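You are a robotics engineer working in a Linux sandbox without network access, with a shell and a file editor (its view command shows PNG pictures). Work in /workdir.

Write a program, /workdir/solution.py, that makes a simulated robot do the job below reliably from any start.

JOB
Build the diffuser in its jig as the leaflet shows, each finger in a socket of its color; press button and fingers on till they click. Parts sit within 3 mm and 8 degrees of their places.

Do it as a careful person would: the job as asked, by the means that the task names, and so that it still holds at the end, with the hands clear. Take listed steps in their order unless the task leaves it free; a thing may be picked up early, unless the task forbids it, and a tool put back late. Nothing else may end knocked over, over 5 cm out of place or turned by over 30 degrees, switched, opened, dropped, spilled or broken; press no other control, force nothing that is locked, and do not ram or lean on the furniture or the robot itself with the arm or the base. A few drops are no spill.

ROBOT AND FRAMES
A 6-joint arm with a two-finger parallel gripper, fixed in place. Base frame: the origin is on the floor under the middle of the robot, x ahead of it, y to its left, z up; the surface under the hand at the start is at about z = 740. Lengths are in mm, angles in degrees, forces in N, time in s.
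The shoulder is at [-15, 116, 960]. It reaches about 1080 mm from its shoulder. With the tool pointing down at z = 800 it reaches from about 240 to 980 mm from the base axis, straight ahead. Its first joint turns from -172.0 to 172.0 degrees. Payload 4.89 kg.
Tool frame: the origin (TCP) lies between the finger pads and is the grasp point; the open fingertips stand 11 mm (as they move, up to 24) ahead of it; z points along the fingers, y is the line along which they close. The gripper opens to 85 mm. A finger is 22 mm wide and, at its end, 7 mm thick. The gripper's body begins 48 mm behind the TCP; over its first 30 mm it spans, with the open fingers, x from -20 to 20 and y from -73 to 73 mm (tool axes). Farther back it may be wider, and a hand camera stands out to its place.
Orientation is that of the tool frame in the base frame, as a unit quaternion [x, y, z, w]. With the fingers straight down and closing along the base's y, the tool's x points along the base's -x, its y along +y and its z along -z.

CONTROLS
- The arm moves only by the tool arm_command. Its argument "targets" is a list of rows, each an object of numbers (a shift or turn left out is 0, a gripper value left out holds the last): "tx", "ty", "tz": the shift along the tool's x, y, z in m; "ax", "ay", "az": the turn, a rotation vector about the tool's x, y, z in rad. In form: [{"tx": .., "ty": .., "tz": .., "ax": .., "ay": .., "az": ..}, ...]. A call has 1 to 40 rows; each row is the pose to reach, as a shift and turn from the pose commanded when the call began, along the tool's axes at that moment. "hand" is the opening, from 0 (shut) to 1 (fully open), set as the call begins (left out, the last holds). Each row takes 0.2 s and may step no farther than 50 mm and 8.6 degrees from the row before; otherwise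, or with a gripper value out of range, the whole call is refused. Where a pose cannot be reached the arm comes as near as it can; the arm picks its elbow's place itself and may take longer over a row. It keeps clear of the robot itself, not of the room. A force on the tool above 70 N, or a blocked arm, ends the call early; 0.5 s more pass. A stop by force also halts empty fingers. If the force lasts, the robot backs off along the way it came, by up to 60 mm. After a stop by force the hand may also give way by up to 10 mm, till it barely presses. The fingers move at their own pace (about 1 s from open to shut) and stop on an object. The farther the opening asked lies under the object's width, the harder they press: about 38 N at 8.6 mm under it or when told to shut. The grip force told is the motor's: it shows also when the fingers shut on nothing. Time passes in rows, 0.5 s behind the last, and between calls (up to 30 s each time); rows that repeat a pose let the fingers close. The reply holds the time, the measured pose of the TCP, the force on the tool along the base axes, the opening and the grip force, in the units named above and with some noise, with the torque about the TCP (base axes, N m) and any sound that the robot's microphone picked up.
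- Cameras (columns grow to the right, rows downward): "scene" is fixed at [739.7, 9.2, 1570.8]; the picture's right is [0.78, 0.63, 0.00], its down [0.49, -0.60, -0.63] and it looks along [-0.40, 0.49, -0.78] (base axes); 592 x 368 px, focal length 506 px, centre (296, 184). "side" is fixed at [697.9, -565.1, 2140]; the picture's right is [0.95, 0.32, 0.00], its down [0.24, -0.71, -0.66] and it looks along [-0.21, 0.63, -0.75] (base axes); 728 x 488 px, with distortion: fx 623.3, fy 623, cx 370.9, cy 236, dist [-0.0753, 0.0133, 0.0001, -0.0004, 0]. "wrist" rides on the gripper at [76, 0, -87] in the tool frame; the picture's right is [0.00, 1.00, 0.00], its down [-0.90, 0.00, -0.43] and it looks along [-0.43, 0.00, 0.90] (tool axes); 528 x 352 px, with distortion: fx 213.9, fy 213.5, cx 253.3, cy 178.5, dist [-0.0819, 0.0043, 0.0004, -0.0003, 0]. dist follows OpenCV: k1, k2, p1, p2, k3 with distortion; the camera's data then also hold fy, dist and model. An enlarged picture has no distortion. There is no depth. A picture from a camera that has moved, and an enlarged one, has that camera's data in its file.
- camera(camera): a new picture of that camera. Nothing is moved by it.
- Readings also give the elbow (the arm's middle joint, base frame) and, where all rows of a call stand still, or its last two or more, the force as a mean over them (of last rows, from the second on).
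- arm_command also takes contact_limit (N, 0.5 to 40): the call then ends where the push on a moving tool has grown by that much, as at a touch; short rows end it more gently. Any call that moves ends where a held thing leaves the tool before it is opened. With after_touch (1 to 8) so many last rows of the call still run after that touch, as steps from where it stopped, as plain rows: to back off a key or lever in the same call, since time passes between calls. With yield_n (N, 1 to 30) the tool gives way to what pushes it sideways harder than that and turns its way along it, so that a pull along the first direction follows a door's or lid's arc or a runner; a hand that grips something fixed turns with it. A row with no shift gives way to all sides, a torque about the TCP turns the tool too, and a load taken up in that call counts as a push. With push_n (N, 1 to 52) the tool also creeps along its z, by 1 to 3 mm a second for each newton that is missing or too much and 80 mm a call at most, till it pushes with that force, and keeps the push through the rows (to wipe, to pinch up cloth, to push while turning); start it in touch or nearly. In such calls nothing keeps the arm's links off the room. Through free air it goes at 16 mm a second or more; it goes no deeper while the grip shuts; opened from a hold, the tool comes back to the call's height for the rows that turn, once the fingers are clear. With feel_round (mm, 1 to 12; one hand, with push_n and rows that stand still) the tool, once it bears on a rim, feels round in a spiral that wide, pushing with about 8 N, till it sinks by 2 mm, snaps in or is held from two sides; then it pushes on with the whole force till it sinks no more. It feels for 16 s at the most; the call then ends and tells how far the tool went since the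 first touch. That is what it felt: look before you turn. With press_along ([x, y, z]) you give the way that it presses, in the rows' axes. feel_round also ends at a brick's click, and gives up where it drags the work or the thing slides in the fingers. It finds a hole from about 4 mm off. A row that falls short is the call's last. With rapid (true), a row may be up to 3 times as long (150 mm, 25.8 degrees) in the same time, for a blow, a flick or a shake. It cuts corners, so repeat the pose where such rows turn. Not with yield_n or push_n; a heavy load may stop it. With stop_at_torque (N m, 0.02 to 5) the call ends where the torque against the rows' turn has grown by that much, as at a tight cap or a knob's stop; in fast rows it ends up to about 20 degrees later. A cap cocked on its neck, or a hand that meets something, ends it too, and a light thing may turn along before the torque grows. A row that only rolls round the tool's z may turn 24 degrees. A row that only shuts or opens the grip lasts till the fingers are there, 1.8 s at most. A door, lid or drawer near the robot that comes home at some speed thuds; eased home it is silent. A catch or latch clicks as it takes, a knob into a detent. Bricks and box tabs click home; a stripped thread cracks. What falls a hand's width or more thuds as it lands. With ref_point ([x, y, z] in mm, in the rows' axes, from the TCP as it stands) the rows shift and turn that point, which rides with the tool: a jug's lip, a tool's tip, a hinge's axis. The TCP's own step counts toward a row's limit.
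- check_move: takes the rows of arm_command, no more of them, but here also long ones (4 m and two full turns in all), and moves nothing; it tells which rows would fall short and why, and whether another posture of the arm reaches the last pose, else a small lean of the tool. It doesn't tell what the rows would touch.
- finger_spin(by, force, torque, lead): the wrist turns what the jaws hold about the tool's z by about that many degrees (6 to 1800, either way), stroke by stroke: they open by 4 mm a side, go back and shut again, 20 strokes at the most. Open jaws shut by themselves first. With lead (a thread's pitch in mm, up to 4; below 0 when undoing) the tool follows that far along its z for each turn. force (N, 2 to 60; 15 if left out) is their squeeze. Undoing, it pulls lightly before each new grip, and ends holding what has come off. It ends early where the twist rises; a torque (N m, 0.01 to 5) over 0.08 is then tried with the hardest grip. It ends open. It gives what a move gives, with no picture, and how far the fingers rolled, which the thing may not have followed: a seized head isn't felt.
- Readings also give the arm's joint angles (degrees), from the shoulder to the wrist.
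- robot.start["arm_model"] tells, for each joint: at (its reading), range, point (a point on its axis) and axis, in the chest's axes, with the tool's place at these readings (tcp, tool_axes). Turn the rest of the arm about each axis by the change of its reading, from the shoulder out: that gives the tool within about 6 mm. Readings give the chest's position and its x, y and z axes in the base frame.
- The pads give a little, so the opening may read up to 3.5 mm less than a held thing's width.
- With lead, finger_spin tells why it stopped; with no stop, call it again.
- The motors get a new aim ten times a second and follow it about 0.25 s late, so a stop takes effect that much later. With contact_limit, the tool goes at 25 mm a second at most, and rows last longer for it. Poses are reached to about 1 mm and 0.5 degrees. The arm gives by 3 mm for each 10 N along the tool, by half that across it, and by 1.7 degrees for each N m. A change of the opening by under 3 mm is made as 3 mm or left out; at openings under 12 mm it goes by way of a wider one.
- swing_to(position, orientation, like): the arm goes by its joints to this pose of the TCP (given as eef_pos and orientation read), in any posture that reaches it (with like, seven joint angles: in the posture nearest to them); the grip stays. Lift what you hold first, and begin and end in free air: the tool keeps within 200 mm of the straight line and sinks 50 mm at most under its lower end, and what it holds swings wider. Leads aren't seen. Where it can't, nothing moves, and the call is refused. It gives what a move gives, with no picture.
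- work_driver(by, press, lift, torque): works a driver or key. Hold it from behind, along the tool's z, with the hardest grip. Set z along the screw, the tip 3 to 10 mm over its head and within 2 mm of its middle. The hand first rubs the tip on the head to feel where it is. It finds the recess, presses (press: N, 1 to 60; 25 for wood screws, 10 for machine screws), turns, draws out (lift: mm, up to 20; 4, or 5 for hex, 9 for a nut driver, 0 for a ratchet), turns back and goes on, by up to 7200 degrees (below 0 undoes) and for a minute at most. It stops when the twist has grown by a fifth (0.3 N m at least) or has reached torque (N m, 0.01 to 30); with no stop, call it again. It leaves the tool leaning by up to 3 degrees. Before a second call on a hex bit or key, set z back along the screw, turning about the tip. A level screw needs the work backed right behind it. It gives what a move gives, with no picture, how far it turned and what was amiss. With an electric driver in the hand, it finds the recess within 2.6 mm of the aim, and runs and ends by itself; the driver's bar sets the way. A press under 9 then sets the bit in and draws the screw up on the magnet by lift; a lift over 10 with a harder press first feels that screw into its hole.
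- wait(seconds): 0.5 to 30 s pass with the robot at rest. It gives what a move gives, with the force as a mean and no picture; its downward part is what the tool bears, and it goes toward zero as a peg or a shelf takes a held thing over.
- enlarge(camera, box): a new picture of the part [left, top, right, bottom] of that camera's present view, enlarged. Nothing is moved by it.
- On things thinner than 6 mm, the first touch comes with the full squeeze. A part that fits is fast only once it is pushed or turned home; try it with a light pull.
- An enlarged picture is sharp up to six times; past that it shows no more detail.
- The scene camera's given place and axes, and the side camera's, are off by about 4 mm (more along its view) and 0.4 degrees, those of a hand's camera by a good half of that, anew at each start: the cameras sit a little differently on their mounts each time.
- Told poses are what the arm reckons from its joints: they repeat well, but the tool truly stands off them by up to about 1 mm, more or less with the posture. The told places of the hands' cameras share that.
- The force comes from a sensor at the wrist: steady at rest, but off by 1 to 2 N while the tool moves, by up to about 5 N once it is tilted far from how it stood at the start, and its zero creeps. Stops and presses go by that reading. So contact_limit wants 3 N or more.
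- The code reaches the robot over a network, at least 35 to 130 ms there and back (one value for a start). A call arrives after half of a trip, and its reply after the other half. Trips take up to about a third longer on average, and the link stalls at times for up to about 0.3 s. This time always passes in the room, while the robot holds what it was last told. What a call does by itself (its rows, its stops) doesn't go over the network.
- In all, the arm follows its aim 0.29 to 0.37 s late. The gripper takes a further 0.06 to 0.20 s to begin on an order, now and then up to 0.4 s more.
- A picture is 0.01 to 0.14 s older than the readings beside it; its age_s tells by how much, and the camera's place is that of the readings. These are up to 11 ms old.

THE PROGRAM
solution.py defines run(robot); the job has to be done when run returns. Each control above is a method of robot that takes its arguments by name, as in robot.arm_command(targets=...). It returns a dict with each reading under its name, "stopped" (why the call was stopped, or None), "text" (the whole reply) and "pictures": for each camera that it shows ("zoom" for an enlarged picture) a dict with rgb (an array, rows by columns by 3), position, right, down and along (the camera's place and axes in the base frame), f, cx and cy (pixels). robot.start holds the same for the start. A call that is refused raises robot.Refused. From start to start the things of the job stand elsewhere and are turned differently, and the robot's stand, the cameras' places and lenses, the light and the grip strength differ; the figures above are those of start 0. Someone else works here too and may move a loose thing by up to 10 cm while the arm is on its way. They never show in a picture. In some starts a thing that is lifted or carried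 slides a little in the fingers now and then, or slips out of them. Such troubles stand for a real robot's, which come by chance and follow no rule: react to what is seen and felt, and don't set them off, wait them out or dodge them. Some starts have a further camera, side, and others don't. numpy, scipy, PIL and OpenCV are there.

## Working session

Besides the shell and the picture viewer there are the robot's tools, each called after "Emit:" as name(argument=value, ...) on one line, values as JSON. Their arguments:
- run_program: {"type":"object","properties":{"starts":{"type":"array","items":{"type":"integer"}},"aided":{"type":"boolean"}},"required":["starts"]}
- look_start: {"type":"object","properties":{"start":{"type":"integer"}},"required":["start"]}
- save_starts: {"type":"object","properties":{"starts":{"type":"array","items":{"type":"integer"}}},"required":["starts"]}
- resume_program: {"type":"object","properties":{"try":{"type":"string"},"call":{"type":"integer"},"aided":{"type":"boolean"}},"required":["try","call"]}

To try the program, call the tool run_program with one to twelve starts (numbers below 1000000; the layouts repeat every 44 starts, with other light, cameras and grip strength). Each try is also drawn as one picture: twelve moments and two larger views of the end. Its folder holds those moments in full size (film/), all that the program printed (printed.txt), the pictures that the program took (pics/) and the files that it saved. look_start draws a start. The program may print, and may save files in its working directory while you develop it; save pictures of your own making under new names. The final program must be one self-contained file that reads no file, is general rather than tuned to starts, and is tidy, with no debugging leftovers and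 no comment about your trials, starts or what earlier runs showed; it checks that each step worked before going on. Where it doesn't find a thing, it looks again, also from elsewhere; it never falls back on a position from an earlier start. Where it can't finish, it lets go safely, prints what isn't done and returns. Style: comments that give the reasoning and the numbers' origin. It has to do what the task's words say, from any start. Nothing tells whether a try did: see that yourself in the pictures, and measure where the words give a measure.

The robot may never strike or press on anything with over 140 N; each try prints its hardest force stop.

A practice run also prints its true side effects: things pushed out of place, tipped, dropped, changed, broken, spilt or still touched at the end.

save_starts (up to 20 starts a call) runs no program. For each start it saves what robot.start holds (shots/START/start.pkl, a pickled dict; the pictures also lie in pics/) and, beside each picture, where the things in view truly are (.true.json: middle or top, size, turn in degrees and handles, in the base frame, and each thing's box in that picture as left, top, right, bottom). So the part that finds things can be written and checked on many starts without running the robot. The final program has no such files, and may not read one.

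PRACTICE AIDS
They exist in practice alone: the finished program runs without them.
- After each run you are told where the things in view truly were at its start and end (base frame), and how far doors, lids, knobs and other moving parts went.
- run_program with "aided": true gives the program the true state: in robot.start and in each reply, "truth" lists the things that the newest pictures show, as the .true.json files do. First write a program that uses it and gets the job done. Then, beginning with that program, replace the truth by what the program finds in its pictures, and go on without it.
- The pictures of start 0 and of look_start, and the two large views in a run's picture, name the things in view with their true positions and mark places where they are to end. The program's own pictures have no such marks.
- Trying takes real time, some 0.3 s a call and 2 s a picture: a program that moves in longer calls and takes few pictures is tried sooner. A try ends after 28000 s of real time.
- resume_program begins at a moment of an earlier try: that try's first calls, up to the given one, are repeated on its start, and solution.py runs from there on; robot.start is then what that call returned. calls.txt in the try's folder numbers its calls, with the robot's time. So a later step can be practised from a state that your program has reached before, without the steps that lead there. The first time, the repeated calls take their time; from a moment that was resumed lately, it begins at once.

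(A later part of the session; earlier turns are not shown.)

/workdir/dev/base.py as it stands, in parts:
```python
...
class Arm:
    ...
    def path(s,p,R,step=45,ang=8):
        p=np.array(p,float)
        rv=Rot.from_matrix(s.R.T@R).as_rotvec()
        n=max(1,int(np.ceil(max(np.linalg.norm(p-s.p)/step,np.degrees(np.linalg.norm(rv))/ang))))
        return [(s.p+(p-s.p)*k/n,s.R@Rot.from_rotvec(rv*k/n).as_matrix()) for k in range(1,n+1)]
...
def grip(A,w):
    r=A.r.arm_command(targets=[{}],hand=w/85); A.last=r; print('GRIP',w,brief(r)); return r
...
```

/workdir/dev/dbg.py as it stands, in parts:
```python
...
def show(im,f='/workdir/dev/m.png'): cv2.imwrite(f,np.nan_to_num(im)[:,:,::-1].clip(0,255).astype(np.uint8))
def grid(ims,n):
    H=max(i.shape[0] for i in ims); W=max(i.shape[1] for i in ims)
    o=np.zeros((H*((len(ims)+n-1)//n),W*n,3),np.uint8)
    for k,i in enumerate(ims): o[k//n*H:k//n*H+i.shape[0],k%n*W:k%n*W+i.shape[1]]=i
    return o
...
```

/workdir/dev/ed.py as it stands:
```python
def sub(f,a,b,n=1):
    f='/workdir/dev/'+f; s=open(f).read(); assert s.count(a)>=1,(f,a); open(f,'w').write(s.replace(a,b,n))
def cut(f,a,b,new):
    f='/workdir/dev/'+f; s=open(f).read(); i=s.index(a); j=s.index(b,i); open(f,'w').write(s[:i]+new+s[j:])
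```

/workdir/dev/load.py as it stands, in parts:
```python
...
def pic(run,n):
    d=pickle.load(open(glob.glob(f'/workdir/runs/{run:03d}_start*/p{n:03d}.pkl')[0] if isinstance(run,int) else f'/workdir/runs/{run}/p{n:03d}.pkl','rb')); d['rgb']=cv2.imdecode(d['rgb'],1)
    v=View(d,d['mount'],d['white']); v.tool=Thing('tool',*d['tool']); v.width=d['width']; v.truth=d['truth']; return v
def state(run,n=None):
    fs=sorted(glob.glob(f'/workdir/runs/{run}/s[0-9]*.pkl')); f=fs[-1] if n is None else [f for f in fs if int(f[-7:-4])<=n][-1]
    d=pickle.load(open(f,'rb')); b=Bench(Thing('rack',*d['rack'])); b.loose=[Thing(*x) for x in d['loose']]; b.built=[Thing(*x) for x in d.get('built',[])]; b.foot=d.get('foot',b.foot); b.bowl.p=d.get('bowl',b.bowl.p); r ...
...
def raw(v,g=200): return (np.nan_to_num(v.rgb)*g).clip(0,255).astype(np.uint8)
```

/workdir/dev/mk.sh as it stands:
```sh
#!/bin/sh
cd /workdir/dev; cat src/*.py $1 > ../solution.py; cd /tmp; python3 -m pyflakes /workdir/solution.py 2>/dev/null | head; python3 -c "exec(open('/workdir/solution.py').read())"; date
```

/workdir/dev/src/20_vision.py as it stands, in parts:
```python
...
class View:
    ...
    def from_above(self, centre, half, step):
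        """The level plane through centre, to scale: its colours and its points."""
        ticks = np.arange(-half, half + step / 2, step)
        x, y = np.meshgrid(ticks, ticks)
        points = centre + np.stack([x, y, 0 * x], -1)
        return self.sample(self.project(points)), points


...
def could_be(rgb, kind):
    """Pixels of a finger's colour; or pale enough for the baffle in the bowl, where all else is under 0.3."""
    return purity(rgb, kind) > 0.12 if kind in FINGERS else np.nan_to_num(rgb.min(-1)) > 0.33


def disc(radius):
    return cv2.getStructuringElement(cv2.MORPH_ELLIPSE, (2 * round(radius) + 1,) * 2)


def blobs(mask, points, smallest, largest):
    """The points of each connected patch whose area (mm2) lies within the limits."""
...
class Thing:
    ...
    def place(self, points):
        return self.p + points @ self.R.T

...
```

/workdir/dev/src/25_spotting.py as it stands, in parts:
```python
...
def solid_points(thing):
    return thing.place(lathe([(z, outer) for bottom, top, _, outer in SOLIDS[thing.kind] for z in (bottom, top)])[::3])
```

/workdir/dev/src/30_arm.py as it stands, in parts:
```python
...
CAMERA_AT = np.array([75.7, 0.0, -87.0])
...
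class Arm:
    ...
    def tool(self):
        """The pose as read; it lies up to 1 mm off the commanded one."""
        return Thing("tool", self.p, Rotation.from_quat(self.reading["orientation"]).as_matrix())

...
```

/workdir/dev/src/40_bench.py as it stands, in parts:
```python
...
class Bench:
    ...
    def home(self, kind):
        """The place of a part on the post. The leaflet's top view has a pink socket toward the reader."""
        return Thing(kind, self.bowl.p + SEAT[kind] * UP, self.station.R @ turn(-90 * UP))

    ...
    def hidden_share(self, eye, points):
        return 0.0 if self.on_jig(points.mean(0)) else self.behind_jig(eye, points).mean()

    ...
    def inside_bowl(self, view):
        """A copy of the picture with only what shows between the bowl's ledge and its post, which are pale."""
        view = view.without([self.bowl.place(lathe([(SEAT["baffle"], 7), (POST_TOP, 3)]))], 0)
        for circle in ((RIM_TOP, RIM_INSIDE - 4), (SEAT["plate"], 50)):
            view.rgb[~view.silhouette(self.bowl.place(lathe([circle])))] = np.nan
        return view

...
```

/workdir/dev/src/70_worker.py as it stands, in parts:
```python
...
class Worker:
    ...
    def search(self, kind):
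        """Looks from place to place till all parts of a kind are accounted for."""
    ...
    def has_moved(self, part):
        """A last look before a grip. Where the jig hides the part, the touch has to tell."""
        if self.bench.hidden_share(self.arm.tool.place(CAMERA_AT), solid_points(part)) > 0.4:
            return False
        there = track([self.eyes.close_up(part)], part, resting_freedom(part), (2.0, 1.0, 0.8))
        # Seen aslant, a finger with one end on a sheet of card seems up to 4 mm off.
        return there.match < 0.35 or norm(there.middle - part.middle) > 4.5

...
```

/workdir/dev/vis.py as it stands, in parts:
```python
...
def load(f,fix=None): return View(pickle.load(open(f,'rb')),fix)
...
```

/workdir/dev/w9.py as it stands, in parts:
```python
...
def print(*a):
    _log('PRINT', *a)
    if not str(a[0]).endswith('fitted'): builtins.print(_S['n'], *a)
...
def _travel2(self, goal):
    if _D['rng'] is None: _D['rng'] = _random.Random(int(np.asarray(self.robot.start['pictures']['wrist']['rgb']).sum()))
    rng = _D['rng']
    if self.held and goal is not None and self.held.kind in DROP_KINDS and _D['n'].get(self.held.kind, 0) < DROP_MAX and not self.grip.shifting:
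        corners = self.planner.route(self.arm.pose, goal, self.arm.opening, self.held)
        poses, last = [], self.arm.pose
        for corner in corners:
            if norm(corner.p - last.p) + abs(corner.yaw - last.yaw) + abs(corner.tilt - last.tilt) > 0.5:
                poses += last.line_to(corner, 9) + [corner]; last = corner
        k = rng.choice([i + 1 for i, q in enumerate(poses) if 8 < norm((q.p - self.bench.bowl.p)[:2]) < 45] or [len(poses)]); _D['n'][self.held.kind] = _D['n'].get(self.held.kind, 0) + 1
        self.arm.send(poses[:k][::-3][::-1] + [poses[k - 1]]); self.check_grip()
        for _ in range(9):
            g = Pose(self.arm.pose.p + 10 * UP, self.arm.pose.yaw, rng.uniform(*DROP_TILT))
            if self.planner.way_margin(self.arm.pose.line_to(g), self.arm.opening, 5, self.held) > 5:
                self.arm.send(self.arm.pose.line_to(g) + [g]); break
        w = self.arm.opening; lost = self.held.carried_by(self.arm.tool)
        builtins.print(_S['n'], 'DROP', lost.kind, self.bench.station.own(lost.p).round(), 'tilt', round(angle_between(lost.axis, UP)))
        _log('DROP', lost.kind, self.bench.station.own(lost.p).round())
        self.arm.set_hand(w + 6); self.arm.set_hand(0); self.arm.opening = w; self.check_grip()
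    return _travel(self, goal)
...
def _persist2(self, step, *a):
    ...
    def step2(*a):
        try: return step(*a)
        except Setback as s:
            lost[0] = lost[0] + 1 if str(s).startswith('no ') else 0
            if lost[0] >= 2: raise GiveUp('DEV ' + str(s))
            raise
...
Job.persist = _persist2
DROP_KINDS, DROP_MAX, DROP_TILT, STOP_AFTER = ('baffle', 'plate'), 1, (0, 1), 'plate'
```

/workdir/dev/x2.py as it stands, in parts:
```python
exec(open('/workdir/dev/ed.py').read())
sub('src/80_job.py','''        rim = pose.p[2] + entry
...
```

Emit:
run_program(starts=[2002,2010,2009,2039], aided=true)

```text
start 2002: the program ran to its end; ended at 270 s after 160 calls; force stops 0; side effects: none; picture: runs/049_start2002/film.png
truly, at the start (base frame, mm): air baffle middle [213.0, 500.0, 752.0], turned -118.0 degrees; face plate middle [400.0, 733.0, 751.0], turned -48.0 degrees; center button middle [348.0, 445.0, 749.0], turned 158.0 degrees; long finger middle [672.0, 403.0, 747.0], turned -57.0 degrees; long finger middle [528.0, 627.0, 747.0], turned -133.0 degrees; long finger middle [296.0, 663.0, 747.0], turned -137.0 degrees; short finger middle [324.0, 333.0, 747.0], turned 160.0 degrees; short finger middle [603.0, 556.0, 747.0], turned 35.0 degrees; short finger middle [300.0, 498.0, 747.0], turned 11.0 degrees; red gift box back wall middle [574.0, 98.0, 741.0], turned to -0.0 degrees (shut 90.0, open 0.0); red gift box right back ear middle [661.0, 181.0, 741.0], turned to 0.0 degrees (shut 90.0, open 0.0); red gift box lid middle [510.0, 162.0, 741.0], turned to -0.0 degrees (shut 90.0, open 0.0); red gift box right lid wing middle [584.0, 240.0, 741.0], turned to 0.0 degrees (shut 90.0, open 0.0);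 red gift box middle [641.0, 31.0, 741.0], turned 45.0 degrees; red gift box right side middle [726.0, 116.0, 741.0], turned to -0.0 degrees (shut 90.0, open 0.0); folding brush middle [695.0, 271.0, 750.0], turned -42.0 degrees
truly, at the end (base frame, mm): air baffle middle [430.0, 548.0, 798.0], turned -1.0 degrees; face plate middle [400.0, 733.0, 751.0], turned -48.0 degrees; center button middle [348.0, 445.0, 749.0], turned 158.0 degrees; long finger middle [672.0, 403.0, 747.0], turned -57.0 degrees; long finger middle [528.0, 627.0, 747.0], turned -133.0 degrees; long finger middle [296.0, 663.0, 747.0], turned -137.0 degrees; short finger middle [324.0, 333.0, 747.0], turned 160.0 degrees; short finger middle [603.0, 556.0, 747.0], turned 35.0 degrees; short finger middle [300.0, 498.0, 747.0], turned 11.0 degrees; diffuser bowl middle [457.0, 555.0, 796.0], turned -45.0 degrees; red gift box lid flap middle [450.0, 222.0, 741.0], turned to -0.0 degrees (shut 90.0, open 0.0); lamp lens middle [179.0, 652.0, 753.0], turned -45.0 degrees; medium roller middle [229.0, 703.0, 771.0], turned -45.0 degrees; red gift box lid middle [510.0, 162.0, 741.0], turned to -0.0 degrees (shut 90.0, open 0.0); red gift box right lid wing middle [584.0, 240.0, 741.0], turned to 0.0 degrees (shut 90.0, open 0.0); red gift box left lid wing middle [432.0, 87.0, 741.0], turned to 0.0 degrees (shut 90.0, open 0.0)
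truly, parts that move: red gift box back wall turns from 90 (shut) to 0 (open) degrees: -0 at the start, -0 to -0 on the way, -0 at the end; red gift box right back ear turns from 90 (shut) to 0 (open) degrees: 0 at the start, 0 to 0 on the way, 0 at the end; red gift box lid turns from 90 (shut) to 0 (open) degrees: -0 at the start, -0 to -0 on the way, -0 at the end; red gift box right lid wing turns from 90 (shut) to 0 (open) degrees: 0 at the start, 0 to 0 on the way, 0 at the end; red gift box right side turns from 90 (shut) to 0 (open) degrees: -0 at the start, -0 to -0 on the way, -0 at the end; red gift box lid flap turns from 90 (shut) to 0 (open) degrees: -0 at the start, -0 to -0 on the way, -0 at the end; red gift box left lid wing turns from 90 (shut) to 0 (open) degrees: 0 at the start, 0 to 0 on the way, 0 at the end; red gift box left back ear turns from 90 (shut) to 0 (open) degrees: 0 at the start, 0 to 0 on the way, 0 at the end
43 DROP baffle [ -5.  -8. 149.] tilt 1
47 trying again: the air baffle slipped out of the hand
108 toppled baffle [-14. -23.  61.] 172 m 0.91
111 trying again: the air baffle is no longer where it was
116 toppled baffle [-13. -23.  58.] 175 m 0.96
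116 trying again: there is no room to take the air baffle
121 toppled baffle [-13. -23.  58.] 175 m 0.92
123 trying again: the air baffle is no longer where it was
128 toppled baffle [-13. -23.  58.] 175 m 0.95
128 trying again: there is no room to take the air baffle
133 toppled baffle [-13. -23.  58.] 175 m 0.97
135 trying again: the air baffle is no longer where it was
140 toppled baffle [-14. -23.  58.] 175 m 0.95
140 trying again: there is no room to take the air baffle
145 toppled baffle [-13. -23.  59.] 175 m 0.93
147 trying again: the air baffle is no longer where it was
152 toppled baffle [-13. -23.  58.] 175 m 0.98
152 trying again: there is no room to take the air baffle
157 toppled baffle [-13. -23.  59.] 175 m 0.94
159 trying again: the air baffle is no longer where it was
159 Stopped: twenty. Not fitted: air baffle, face plate, centre button, long finger, long finger, long finger, short finger, short finger, short finger.

start 2010: the program ran to its end; ended at 139 s after 96 calls; force stops 0; side effects: none; picture: runs/049_start2010/film.png
truly, at the start (base frame, mm): air baffle middle [498.0, 471.0, 752.0], turned 140.0 degrees; face plate middle [465.0, 698.0, 751.0], turned 46.0 degrees; center button middle [368.0, 624.0, 749.0], turned 121.0 degrees; long finger middle [449.0, 542.0, 747.0], turned 126.0 degrees; long finger middle [362.0, 440.0, 747.0], turned -179.0 degrees; long finger middle [771.0, 433.0, 747.0], turned -19.0 degrees; short finger middle [578.0, 388.0, 747.0], turned 155.0 degrees; short finger middle [712.0, 390.0, 747.0], turned -7.0 degrees; short finger middle [401.0, 392.0, 747.0], turned 63.0 degrees; red gift box left lid wing middle [538.0, 123.0, 741.0], turned to 0.0 degrees (shut 90.0, open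 0.0); red gift box lid flap middle [556.0, 257.0, 741.0], turned to -0.0 degrees (shut 90.0, open 0.0); red gift box lid middle [616.0, 197.0, 741.0], turned to -0.0 degrees (shut 90.0, open 0.0); red gift box left back ear middle [597.0, 47.0, 741.0], turned to 0.0 degrees (shut 90.0, open 0.0); red gift box back wall middle [680.0, 133.0, 741.0], turned to -0.0 degrees (shut 90.0, open 0.0); red gift box right lid wing middle [690.0, 276.0, 741.0], turned to 0.0 degrees (shut 90.0, open 0.0)
truly, at the end (base frame, mm): air baffle middle [550.0, 568.0, 800.0], turned 163.0 degrees; face plate middle [465.0, 698.0, 751.0], turned 46.0 degrees; center button middle [368.0, 624.0, 749.0], turned 121.0 degrees; long finger middle [449.0, 542.0, 747.0], turned 126.0 degrees; long finger middle [362.0, 440.0, 747.0], turned -179.0 degrees; long finger middle [771.0, 433.0, 747.0], turned -19.0 degrees; short finger middle [578.0, 388.0, 747.0], turned 155.0 degrees; short finger middle [712.0, 390.0, 747.0], turned -7.0 degrees; short finger middle [401.0, 392.0, 747.0], turned 63.0 degrees; diffuser bowl middle [562.0, 591.0, 796.0], turned -45.0 degrees; red gift box lid flap middle [556.0, 257.0, 741.0], turned to -0.0 degrees (shut 90.0, open 0.0); lamp lens middle [285.0, 687.0, 753.0], turned -45.0 degrees; medium roller middle [336.0, 738.0, 771.0], turned -45.0 degrees; red gift box lid middle [616.0, 197.0, 741.0], turned to -0.0 degrees (shut 90.0, open 0.0); red gift box right lid wing middle [690.0, 276.0, 741.0], turned to 0.0 degrees (shut 90.0, open 0.0); red gift box left lid wing middle [538.0, 123.0, 741.0], turned to 0.0 degrees (shut 90.0, open 0.0)
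truly, parts that move: red gift box left lid wing turns from 90 (shut) to 0 (open) degrees: 0 at the start, 0 to 0 on the way, 0 at the end; red gift box lid flap turns from 90 (shut) to 0 (open) degrees: -0 at the start, -0 to -0 on the way, -0 at the end; red gift box lid turns from 90 (shut) to 0 (open) degrees: -0 at the start, -0 to -0 on the way, -0 at the end; red gift box left back ear turns from 90 (shut) to 0 (open) degrees: 0 at the start, 0 to 0 on the way, 0 at the end; red gift box back wall turns from 90 (shut) to 0 (open) degrees: -0 at the start, -0 to -0 on the way, -0 at the end; red gift box right lid wing turns from 90 (shut) to 0 (open) degrees: 0 at the start, 0 to 0 on the way, 0 at the end; red gift box right back ear turns from 90 (shut) to 0 (open) degrees: 0 at the start, 0 to 0 on the way, 0 at the end
44 DROP baffle [  4. -16. 146.] tilt 0
48 trying again: the air baffle slipped out of the hand
55 toppled baffle [  7. -24.  60.] 173 m 0.88
55 trying again: there is no room to take the air baffle
60 toppled baffle [  7. -24.  61.] 171 m 0.95
60 trying again: there is no room to take the air baffle
65 toppled baffle [  7. -24.  61.] 172 m 0.89
65 trying again: there is no room to take the air baffle
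70 toppled baffle [  7. -25.  61.] 172 m 0.89
70 trying again: there is no room to take the air baffle
75 toppled baffle [  7. -24.  61.] 172 m 0.94
75 trying again: there is no room to take the air baffle
80 toppled baffle [  7. -24.  60.] 173 m 0.84
80 trying again: there is no room to take the air baffle
85 toppled baffle [  7. -24.  60.] 172 m 0.96
85 trying again: there is no room to take the air baffle
90 toppled baffle [  7. -24.  61.] 172 m 0.96
90 trying again: there is no room to take the air baffle
95 toppled baffle [  7. -24.  61.] 171 m 0.96
95 trying again: there is no room to take the air baffle
95 Stopped: twenty. Not fitted: air baffle, face plate, centre button, long finger, long finger, long finger, short finger, short finger, short finger.

start 2009: the program ran to its end; ended at 389 s after 219 calls; force stops 0; side effects: none; picture: runs/049_start2009/film.png
truly, at the start (base frame, mm): air baffle middle [338.0, 560.0, 752.0], turned -176.0 degrees; face plate middle [398.0, 700.0, 751.0], turned -53.0 degrees; center button middle [219.0, 572.0, 749.0], turned -35.0 degrees; long finger middle [410.0, 444.0, 747.0], turned -158.0 degrees; long finger middle [428.0, 505.0, 747.0], turned -152.0 degrees; long finger middle [477.0, 447.0, 747.0], turned 50.0 degrees; short finger middle [714.0, 410.0, 747.0], turned -93.0 degrees; short finger middle [632.0, 561.0, 747.0], turned -59.0 degrees; short finger middle [609.0, 650.0, 747.0], turned -16.0 degrees; diffuser bowl middle [491.0, 590.0, 796.0], turned -45.0 degrees; medium roller middle [265.0, 738.0, 771.0], turned -45.0 degrees; lamp lens middle [214.0, 687.0, 753.0], turned -45.0 degrees; large roller middle [316.0, 789.0, 771.0], turned -45.0 degrees; small roller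 middle [221.0, 782.0, 771.0], turned -45.0 degrees; heat dial middle [170.0, 731.0, 748.0], turned -5.0 degrees; red gift box lid flap middle [485.0, 257.0, 741.0], turned to -0.0 degrees (shut 90.0, open 0.0)
truly, at the end (base frame, mm): air baffle middle [469.0, 591.0, 792.0], turned -178.0 degrees; face plate middle [398.0, 700.0, 751.0], turned -53.0 degrees; center button middle [219.0, 572.0, 749.0], turned -35.0 degrees; long finger middle [410.0, 444.0, 747.0], turned -158.0 degrees; long finger middle [428.0, 505.0, 747.0], turned -152.0 degrees; long finger middle [477.0, 447.0, 747.0], turned 50.0 degrees; short finger middle [714.0, 410.0, 747.0], turned -93.0 degrees; short finger middle [632.0, 561.0, 747.0], turned -59.0 degrees; short finger middle [609.0, 650.0, 747.0], turned -16.0 degrees; diffuser bowl middle [492.0, 590.0, 796.0], turned -45.0 degrees; red gift box lid flap middle [485.0, 257.0, 741.0], turned to -0.0 degrees (shut 90.0, open 0.0); lamp lens middle [214.0, 687.0, 753.0], turned -45.0 degrees; medium roller middle [265.0, 738.0, 771.0], turned -45.0 degrees; red gift box lid middle [545.0, 197.0, 741.0], turned to -0.0 degrees (shut 90.0, open 0.0); red gift box right lid wing middle [620.0, 276.0, 741.0], turned to 0.0 degrees (shut 90.0, open 0.0); red gift box left lid wing middle [467.0, 123.0, 741.0], turned to 0.0 degrees (shut 90.0, open 0.0)
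truly, parts that move: red gift box lid flap turns from 90 (shut) to 0 (open) degrees: -0 at the start, -0 to -0 on the way, -0 at the end; red gift box right lid wing turns from 90 (shut) to 0 (open) degrees: 0 at the start, 0 to 0 on the way, 0 at the end; red gift box right back ear turns from 90 (shut) to 0 (open) degrees: 0 at the start, 0 to 0 on the way, 0 at the end; red gift box lid turns from 90 (shut) to 0 (open) degrees: -0 at the start, -0 to -0 on the way, -0 at the end; red gift box back wall turns from 90 (shut) to 0 (open) degrees: -0 at the start, -0 to -0 on the way, -0 at the end; red gift box left lid wing turns from 90 (shut) to 0 (open) degrees: 0 at the start, 0 to 0 on the way, 0 at the end; red gift box right side turns from 90 (shut) to 0 (open) degrees: -0 at the start, -0 to -0 on the way, -0 at the end; red gift box left back ear turns from 90 (shut) to 0 (open) degrees: 0 at the start, 0 to 0 on the way, 0 at the end
41 DROP baffle [-14. -21. 144.] tilt 1
45 trying again: the air baffle slipped out of the hand
129 trying again: no air baffle was found
218 Stopped: DEV no air baffle was found. Not fitted: air baffle, face plate, centre button, long finger, long finger, long finger, short finger, short finger, short finger.

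start 2039: the program ran to its end; ended at 145 s after 94 calls; force stops 0; side effects: none; picture: runs/049_start2039/film.png
truly, at the start (base frame, mm): air baffle middle [429.0, 729.0, 752.0], turned 51.0 degrees; face plate middle [284.0, 752.0, 751.0], turned -145.0 degrees; center button middle [269.0, 598.0, 749.0], turned 106.0 degrees; long finger middle [542.0, 616.0, 747.0], turned -16.0 degrees; long finger middle [558.0, 568.0, 747.0], turned -167.0 degrees; long finger middle [196.0, 561.0, 747.0], turned 92.0 degrees; short finger middle [553.0, 481.0, 747.0], turned 2.0 degrees; short finger middle [342.0, 388.0, 747.0], turned 106.0 degrees; short finger middle [251.0, 524.0, 747.0], turned 51.0 degrees; red gift box middle [570.0, 101.0, 741.0], turned 45.0 degrees; red gift box front wall middle [638.0, 34.0, 741.0], turned to -0.0 degrees (shut 90.0, open 0.0); red gift box right side middle [655.0, 186.0, 741.0], turned to -0.0 degrees (shut 90.0, open 0.0); red gift box wall top middle [660.0, 11.0, 741.0], turned to -0.0 degrees (shut 90.0, open 0.0); red gift box right front ear middle [721.0, 121.0, 741.0], turned to -0.0 degrees (shut 90.0, open 0.0); red gift box back wall middle [503.0, 169.0, 741.0], turned to -0.0 degrees (shut 90.0, open 0.0); red gift box inner wall middle [683.0, -11.0, 741.0], turned to -0.0 degrees (shut 90.0, open 0.0)
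truly, at the end (base frame, mm): air baffle middle [396.0, 654.0, 803.0], turned -86.0 degrees; face plate middle [284.0, 752.0, 751.0], turned -145.0 degrees; center button middle [269.0, 598.0, 749.0], turned 106.0 degrees; long finger middle [542.0, 616.0, 747.0], turned -16.0 degrees; long finger middle [558.0, 568.0, 747.0], turned -167.0 degrees; long finger middle [196.0, 561.0, 747.0], turned 92.0 degrees; short finger middle [553.0, 481.0, 747.0], turned 2.0 degrees; short finger middle [342.0, 388.0, 747.0], turned 106.0 degrees; short finger middle [251.0, 524.0, 747.0], turned 51.0 degrees; diffuser bowl middle [385.0, 626.0, 796.0], turned -45.0 degrees; red gift box lid flap middle [379.0, 293.0, 741.0], turned to -0.0 degrees (shut 90.0, open 0.0); lamp lens middle [108.0, 722.0, 753.0], turned -45.0 degrees; medium roller middle [159.0, 773.0, 771.0], turned -45.0 degrees; red gift box lid middle [439.0, 232.0, 741.0], turned to -0.0 degrees (shut 90.0, open 0.0); red gift box right lid wing middle [514.0, 311.0, 741.0], turned to 0.0 degrees (shut 90.0, open 0.0); heat dial middle [64.0, 766.0, 748.0], turned -5.0 degrees
truly, parts that move: red gift box front wall turns from 90 (shut) to 0 (open) degrees: -0 at the start, -0 to -0 on the way, -0 at the end; red gift box right side turns from 90 (shut) to 0 (open) degrees: -0 at the start, -0 to -0 on the way, -0 at the end; red gift box wall top turns from 90 (shut) to 0 (open) degrees: -0 at the start, -0 to -0 on the way, -0 at the end; red gift box right front ear turns from 90 (shut) to 0 (open) degrees: -0 at the start, -0 to -0 on the way, -0 at the end; red gift box back wall turns from 90 (shut) to 0 (open) degrees: -0 at the start, -0 to -0 on the way, -0 at the end; red gift box inner wall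 turns from 90 (shut) to 0 (open) degrees: -0 at the start, -0 to -0 on the way, -0 at the end; red gift box right lid wing turns from 90 (shut) to 0 (open) degrees: 0 at the start, 0 to 0 on the way, 0 at the end; red gift box lid flap turns from 90 (shut) to 0 (open) degrees: -0 at the start, -0 to -0 on the way, -0 at the end
42 DROP baffle [ -3.   7. 150.] tilt 1
46 trying again: the air baffle slipped out of the hand
53 toppled baffle [-12.  27.  62.] 143 m 0.88
53 trying again: there is no room to take the air baffle
58 toppled baffle [-12.  27.  63.] 143 m 0.83
58 trying again: there is no room to take the air baffle
63 toppled baffle [-13.  27.  63.] 143 m 0.83
63 trying again: there is no room to take the air baffle
68 toppled baffle [-13.  27.  63.] 143 m 0.82
68 trying again: there is no room to take the air baffle
73 toppled baffle [-13.  27.  63.] 143 m 0.82
73 trying again: there is no room to take the air baffle
78 toppled baffle [-13.  27.  63.] 143 m 0.81
78 trying again: there is no room to take the air baffle
83 toppled baffle [-13.  27.  63.] 143 m 0.83
83 trying again: there is no room to take the air baffle
88 toppled baffle [-13.  27.  63.] 143 m 0.82
88 trying again: there is no room to take the air baffle
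93 toppled baffle [-13.  27.  64.] 143 m 0.8
93 trying again: there is no room to take the air baffle
93 Stopped: twenty. Not fitted: air baffle, face plate, centre button, long finger, long finger, long finger, short finger, short finger, short finger.
```

```bash
cd /workdir/runs; python3 - <<'E'
import glob,re,os,numpy as np
for d in sorted(glob.glob('0*_start*')):
    if not os.path.exists(d+'/log.txt') or not os.path.exists(d+'/printed.txt'): continue
    p=open(d+'/printed.txt').read()
    if 'DROP' in p or 'slipped' not in p: continue
    L=open(d+'/log.txt').read().splitlines(); shut=None
    for i,l in enumerate(L):
        m=re.match(r'\[ *(\d+) +([\d.]+)\] +\. (\{.*?\}) (\[.*?\])',l)
        if not m: continue
        if "'hand': 0.0" in m[3] and 'left the tool' not in l: shut=(float(m[2]),np.array(eval(m[4])),int(m[1]))
        if 'left the tool' in l and shut:
            q=np.array(eval(m[4])); what=next((x for x in L[i:i+8] if 'slipped' in x),'')
            print(d,what.split('the ')[1][:12] if what else '?','calls',int(m[1])-shut[2],'dt %.1f'%(float(m[2])-shut[0]),'rise %.0f'%(q[2]-shut[1][2]),'across %.0f'%np.hypot(*(q-shut[1])[:2]), re.search(r'row \d+',l)[0] if 'row' in l else '')
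E
grep -h slipped 036_start40/printed.txt 036_start36/printed.txt; grep -n "" 036_start40/calls.txt | sed -n 36,48p | cut -c1-200
```

```text
011_start0 short finger calls 2 dt 3.3 rise 111 across 103 row 9
012_start3 short finger calls 2 dt 3.4 rise 102 across 61 row 7
012_start3 short finger calls 2 dt 3.2 rise 128 across 145 row 9
012_start4 long finger  calls 2 dt 3.4 rise 89 across 20 row 4
012_start6 short finger calls 2 dt 3.3 rise 154 across 185 row 8
012_start8 short finger calls 47 dt 76.2 rise 22 across 2 row 18
012_start8 ? calls 48 dt 80.8 rise 89 across 25 row 3
014_start3 face plate s calls 1 dt 1.3 rise 25 across 1 row 5
014_start6 long finger  calls 1 dt 1.3 rise 28 across 1 row 5
015_start63 long finger  calls 1 dt 1.5 rise 27 across 5 row 5
026_start25 face plate s calls 2 dt 3.0 rise 115 across 1 row 5
028_start25 long finger  calls 2 dt 3.6 rise 32 across 236 row 17
028_start25 long finger  calls 1 dt 1.9 rise 20 across 0 row 4
029_start135 face plate s calls 2 dt 3.2 rise 114 across 0 row 4
029_start135 face plate s calls 2 dt 3.2 rise 116 across 4 row 6
029_start135 long finger  calls 2 dt 3.6 rise 111 across 104 row 8
046_start2008 short finger calls 1 dt 1.2 rise 27 across 0 row 5
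046_start2008 short finger calls 2 dt 3.1 rise 97 across 93 row 4
046_start2018 face plate s calls 2 dt 3.1 rise 116 across 5 row 6
trying again: the air baffle slipped out of the hand
trying again: the long finger slipped out of the hand
trying again: the centre button slipped out of the hand
36:36 55.9 s enlarge
37:37 58.1 s arm_command
38:38 59.5 s arm_command
39:39 61.2 s arm_command
40:40 62.2 s arm_command
41:41 63.6 s arm_command
42:42 65.9 s arm_command
43:43 66.0 s enlarge
44:44 68.7 s arm_command
45:45 68.8 s enlarge
46:46 69.1 s enlarge
47:47 70.6 s arm_command
48:48 72.6 s arm_command
```

```bash
cd /workdir/dev; python3 - <<'E'
exec(open('/workdir/dev/ed.py').read())
sub('src/70_worker.py','''        """A last look before a grip. Where the jig hides the part, the touch has to tell."""
        if self.bench.hidden_share(self.arm.tool.place(CAMERA_AT), solid_points(part)) > 0.4:
''','''        """A last look before a grip. Where the jig hides or props the part, the touch has to tell."""
        if part.propped or self.bench.hidden_share(self.arm.tool.place(CAMERA_AT), solid_points(part)) > 0.4:
''')
E
cat > t47.py <<'E'
exec(open('/workdir/dev/load.py').read())
ims=[]
for run in ('049_start2002','049_start2009'):
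    fs=[int(f[-7:-4]) for f in sorted(glob.glob(f'/workdir/runs/{run}/p[0-9]*.pkl'))]; n=[n for n in fs if n>46][0]
    b=state(run,n); v=pic(run,n); ims.append(raw(v,300))
    rgb,points=b.inside_bowl(v).from_above(b.home('baffle').p,75,1.0); m=could_be(rgb,'baffle')
    print(run,n,[(r,[len(p) for p in blobs(ndimage.binary_opening(m,disc(r)),points,10,2500)]) for r in (1,2,3,4,5)])
    im=(np.nan_to_num(rgb)*300).clip(0,255).astype(np.uint8); im[m,0]=255; ims.append(cv2.resize(im,(528,352)))
show(grid(ims,4))
E
python3 t47.py
```

```text
049_start2002 49 [(1, [1979, 11]), (2, [1978]), (3, [1976]), (4, [1972]), (5, [1969])]
049_start2009 47 [(1, [770, 40]), (2, [758]), (3, [752]), (4, [730]), (5, [662])]
```

View /workdir/dev/m.png

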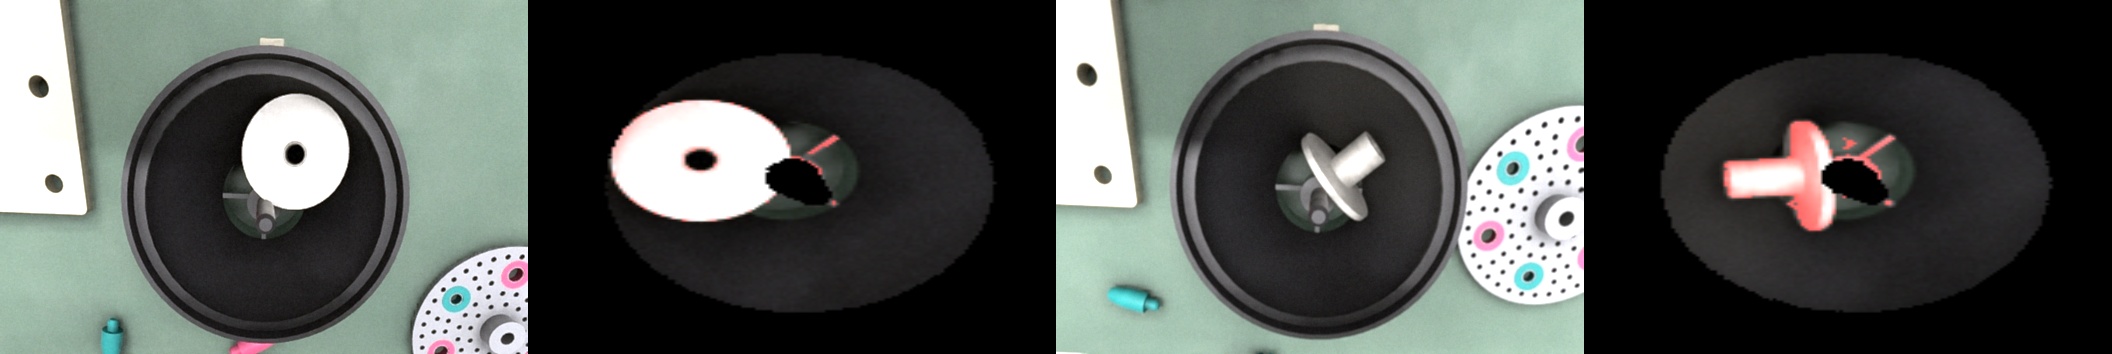

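```bash
cd /workdir/dev; ./lg 049_start2009 45 60 170 | head -50; echo; ./lg 049_start2002 47 58 170 | head -30
```

```text
[ 45 69.8] PRINT trying again: the air baffle slipped out of the hand
[ 45 69.8] fit_on_post baffle
[ 45 69.8] search baffle
[ 45 69.8] survey [466.8 584.9 826.65]
[ 47 71.6] track <bowl [491.34 589.9 739.7 ] ax[-0. -0. 1.] x-45 m0.99> d [0.2 0.4 0. ] dax [-0. -0.] true-own [0.7 0.1 0.3] tilt 0 yaw -45.0
[ 47 71.6] loose [('teal', 285, 30), ('teal', 121, 78), ('pink', 92, -112), ('plate', -144, 10), ('teal', 42, 125), ('pink', 46, -161), ('pink', 17, -106), ('button', -18
[ 47 71.6] track <baffle [491.8 590.54 763.95] ax[0.13 0.09 0.99] x-135 m0.47> d [ -0.8 -0.1 -32.2] dax [-0.15 0.03] true-own [-24.4 -0.6 15.7] tilt 78 yaw -178.0
[ 49 72.8] track <bowl [491.3 589.81 739.67] ax[-0. -0. 1.] x-45 m0.99> d [ 0. -0.1 0. ] dax [-0. -0.] true-own [0.7 0.2 0.3] tilt 0 yaw -45.0
[ 49 72.8] loose [('teal', 285, 30), ('teal', 121, 78), ('pink', 92, -112), ('plate', -144, 10), ('teal', 42, 125), ('pink', 46, -161), ('pink', 17, -106), ('button', -18
[ 49 72.8] track <baffle [491.68 590.47 764.03] ax[0.11 0.08 0.99] x-135 m0.54> d [ -0.7 -0.2 -32.1] dax [-0.13 0.02] true-own [-24.1 -0.5 15.6] tilt 78 yaw -178.0
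[ 50 72.8] track <baffle [461.45 590.32 802.38] ax[ 0.99 -0.1 0.07] x-62 m0.50> d [-6.2 -1.6 -0.2] dax [-0.07 -0.1 ] true-own [ -4.9 1.9 -11.2] tilt 78 yaw -178.0
[ 50 72.8] study <baffle [461.62 591.94 796.15] ax[1. 0. 0.] x0 m0.00> <baffle [461.45 590.32 802.38] ax[ 0.99 -0.1 0.07] x-62 m0.50>
[ 52 75.3] track <baffle [461.91 590.68 807.82] ax[ 0.99 -0.13 0.07] x-63 m0.19> d [-5.4 -0.1 0.8] dax [ 0. -0.03] true-own [ -5.3 1.9 -16.7] tilt 78 yaw -178.0
[ 52 75.3] track <baffle [461.56 590.69 808.38] ax[ 0.99 -0.13 0.06] x-76 m0.21> d [-0.6 -0.1 -0.3] dax [ 0.01 -0. ] true-own [ -4.9 1.9 -17.1] tilt 78 yaw -178.0
[ 52 75.3] track <baffle [481.99 588.37 804.73] ax[-0.97 0.1 -0.24] x8 m0.43> d [-4.5 1.9 -1.3] dax [ 0.02 -0.1 ] true-own [-0.9 1.3 -9.7] tilt 78 yaw -178.0
[ 52 75.3] track <baffle [482.01 588.39 804.71] ax[-0.96 0.11 -0.24] x-2 m0.42> d [-5.4 1.7 -1.1] dax [-0. -0.07] true-own [-1. 1.3 -9.7] tilt 78 yaw -178.0
[ 52 75.3] track <baffle [482.08 588.66 801.54] ax[-0.96 0.11 -0.25] x-34 m0.41> d [-3.9 0.2 -0.9] dax [0.04 0. ] true-own [-1. 1. -6.5] tilt 78 yaw -178.0
[ 52 75.3] track <baffle [479.31 589.98 797.38] ax[ 0.96 -0.11 0.24] x6 m0.29> d [ 2.1 -0.3 0.1] dax [-0.03 -0.1 ] true-own [-22.4 2.4 -8.4] tilt 78 yaw -178.0
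[ 52 75.3] track <baffle [479.17 589.07 798.63] ax[ 0.96 -0.1 0.25] x-16 m0.30> d [-0.2 -1.2 -0.1] dax [-0.01 -0.06] true-own [-22.2 3.2 -9.8] tilt 78 yaw -178.0
[ 52 75.3] track <baffle [479.21 589.35 797.7 ] ax[ 0.96 -0.11 0.25] x7 m0.28> d [-0.7 0.1 0.3] dax [-0.05 0. ] true-own [-22.2 3. -8.8] tilt 78 yaw -178.0
[ 52 75.3] search baffle
[ 52 75.3] survey [573. 671.29 739.65]
[ 54 80.4] track <plate [658.26 840.19 724.83] ax[-0.69 -0.73 0.02] x-43 m0.39> d [ 0. -8.6 -5.8] dax [0.02 0.01] true-own [-252.7 -132.2 26. ] tilt 0 yaw -53.0
[ 54 80.4] loose [('teal', 285, 30), ('pink', 92, -112), ('plate', -144, 10), ('pink', 46, -161), ('pink', 17, -106), ('button', -180, -206), ('teal', 119, 78), ('teal', 
[ 54 80.4] survey [632.88 519.17 739.65]
[ 56 84.1] loose [('pink', 92, -112), ('plate', -144, 10), ('pink', 46, -161), ('pink', 17, -106), ('button', -180, -206), ('teal', 285, 30), ('teal', 121, 78), ('teal', 
[ 56 84.1] survey [462.91 349.72 739.65]
[ 58 87.4] loose [('plate', -144, 10), ('button', -180, -206), ('teal', 285, 30), ('teal', 121, 78), ('teal', 41, 125), ('pink', 47, -160), ('pink', 92, -113), ('pink', 1
[ 58 87.4] survey [279.34 533.85 739.65]
[ 60 90.9] loose [('plate', -144, 10), ('teal', 285, 30), ('teal', 121, 78), ('teal', 41, 125), ('pink', 47, -161), ('pink', 92, -112), ('pink', 17, -105), ('button', -17
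[ 60 90.9] survey [435.19 717.46 739.65]

[ 47 72.5] PRINT trying again: the air baffle slipped out of the hand
[ 47 72.5] fit_on_post baffle
[ 47 72.5] search baffle
[ 47 72.5] survey [447.28 553.08 826.45]
[ 49 74.3] track <bowl [456.25 555.3 739.6 ] ax[-0. -0. 1.] x-45 m1.00> d [0.1 0.4 0.1] dax [ 0. -0.] true-own [ 0.8 -0.3 0.4] tilt 0 yaw -45.0
[ 49 74.3] loose [('pink', 260, 45), ('teal', 64, -251), ('plate', -166, 86), ('pink', 1, 102), ('pink', -190, -37), ('teal', 103, 104), ('teal', -69, -151), ('button', 3
[ 51 76.8] loose [('pink', 260, 45), ('plate', -166, 86), ('pink', 1, 102), ('pink', -190, -37), ('teal', 103, 104), ('teal', 64, -251), ('teal', -70, -151), ('button', 1
[ 51 76.8] search baffle
[ 51 76.8] survey [537.66 636.88 739.45]
[ 53 80.0] track <plate [399.93 733.58 739.95] ax[ 0. -0. 1.] x-138 m1.00> d [-0.1 -0.1 -0.5] dax [-0. -0.] true-own [ 0.1 -0.5 0. ] tilt 0 yaw -48.0
[ 53 80.0] track <plate [395.88 738.23 740.65] ax[ 0.46 -0.59 0.66] x-139 m0.73> d [ 0.4 1.5 -3.3] dax [-0.03 -0.1 ] true-own [-1. 1.2 3. ] tilt 0 yaw -48.0
[ 53 80.0] loose [('pink', 260, 45), ('teal', 64, -251), ('teal', -70, -151), ('button', 1, -154), ('plate', -167, 86), ('pink', 0, 101), ('pink', -191, -36), ('teal', 10
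[ 53 80.0] survey [597.66 484.82 739.45]
[ 55 83.1] loose [('teal', 64, -251), ('teal', -70, -151), ('button', 1, -154), ('plate', -167, 86), ('pink', -191, -36), ('pink', 260, 45), ('pink', 0, 102), ('teal', 10
[ 55 83.1] survey [427.85 315.22 739.45]
[ 57 86.4] loose [('plate', -167, 86), ('pink', -191, -36), ('pink', 260, 45), ('pink', 0, 102), ('teal', 103, 104), ('teal', 64, -251), ('teal', -70, -151), ('button', 0
[ 57 86.4] survey [244.12 499.19 739.45]
```

```bash
cd /workdir/dev; sed -i "s/if 8 < norm((q.p - self.bench.bowl.p)\[:2\]) < 45\]/if 8 < norm((q.p - self.bench.bowl.p)[:2]) < 115]/; s/('baffle', 'plate'), 1, (0, 1), 'plate'/('plate',), 1, (0, 1), 'plate'/; s/lost\[0\] >= 2/lost[0] >= 1/" w9.py; ./mk.sh w9.py
```

```text
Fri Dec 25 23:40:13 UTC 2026
```

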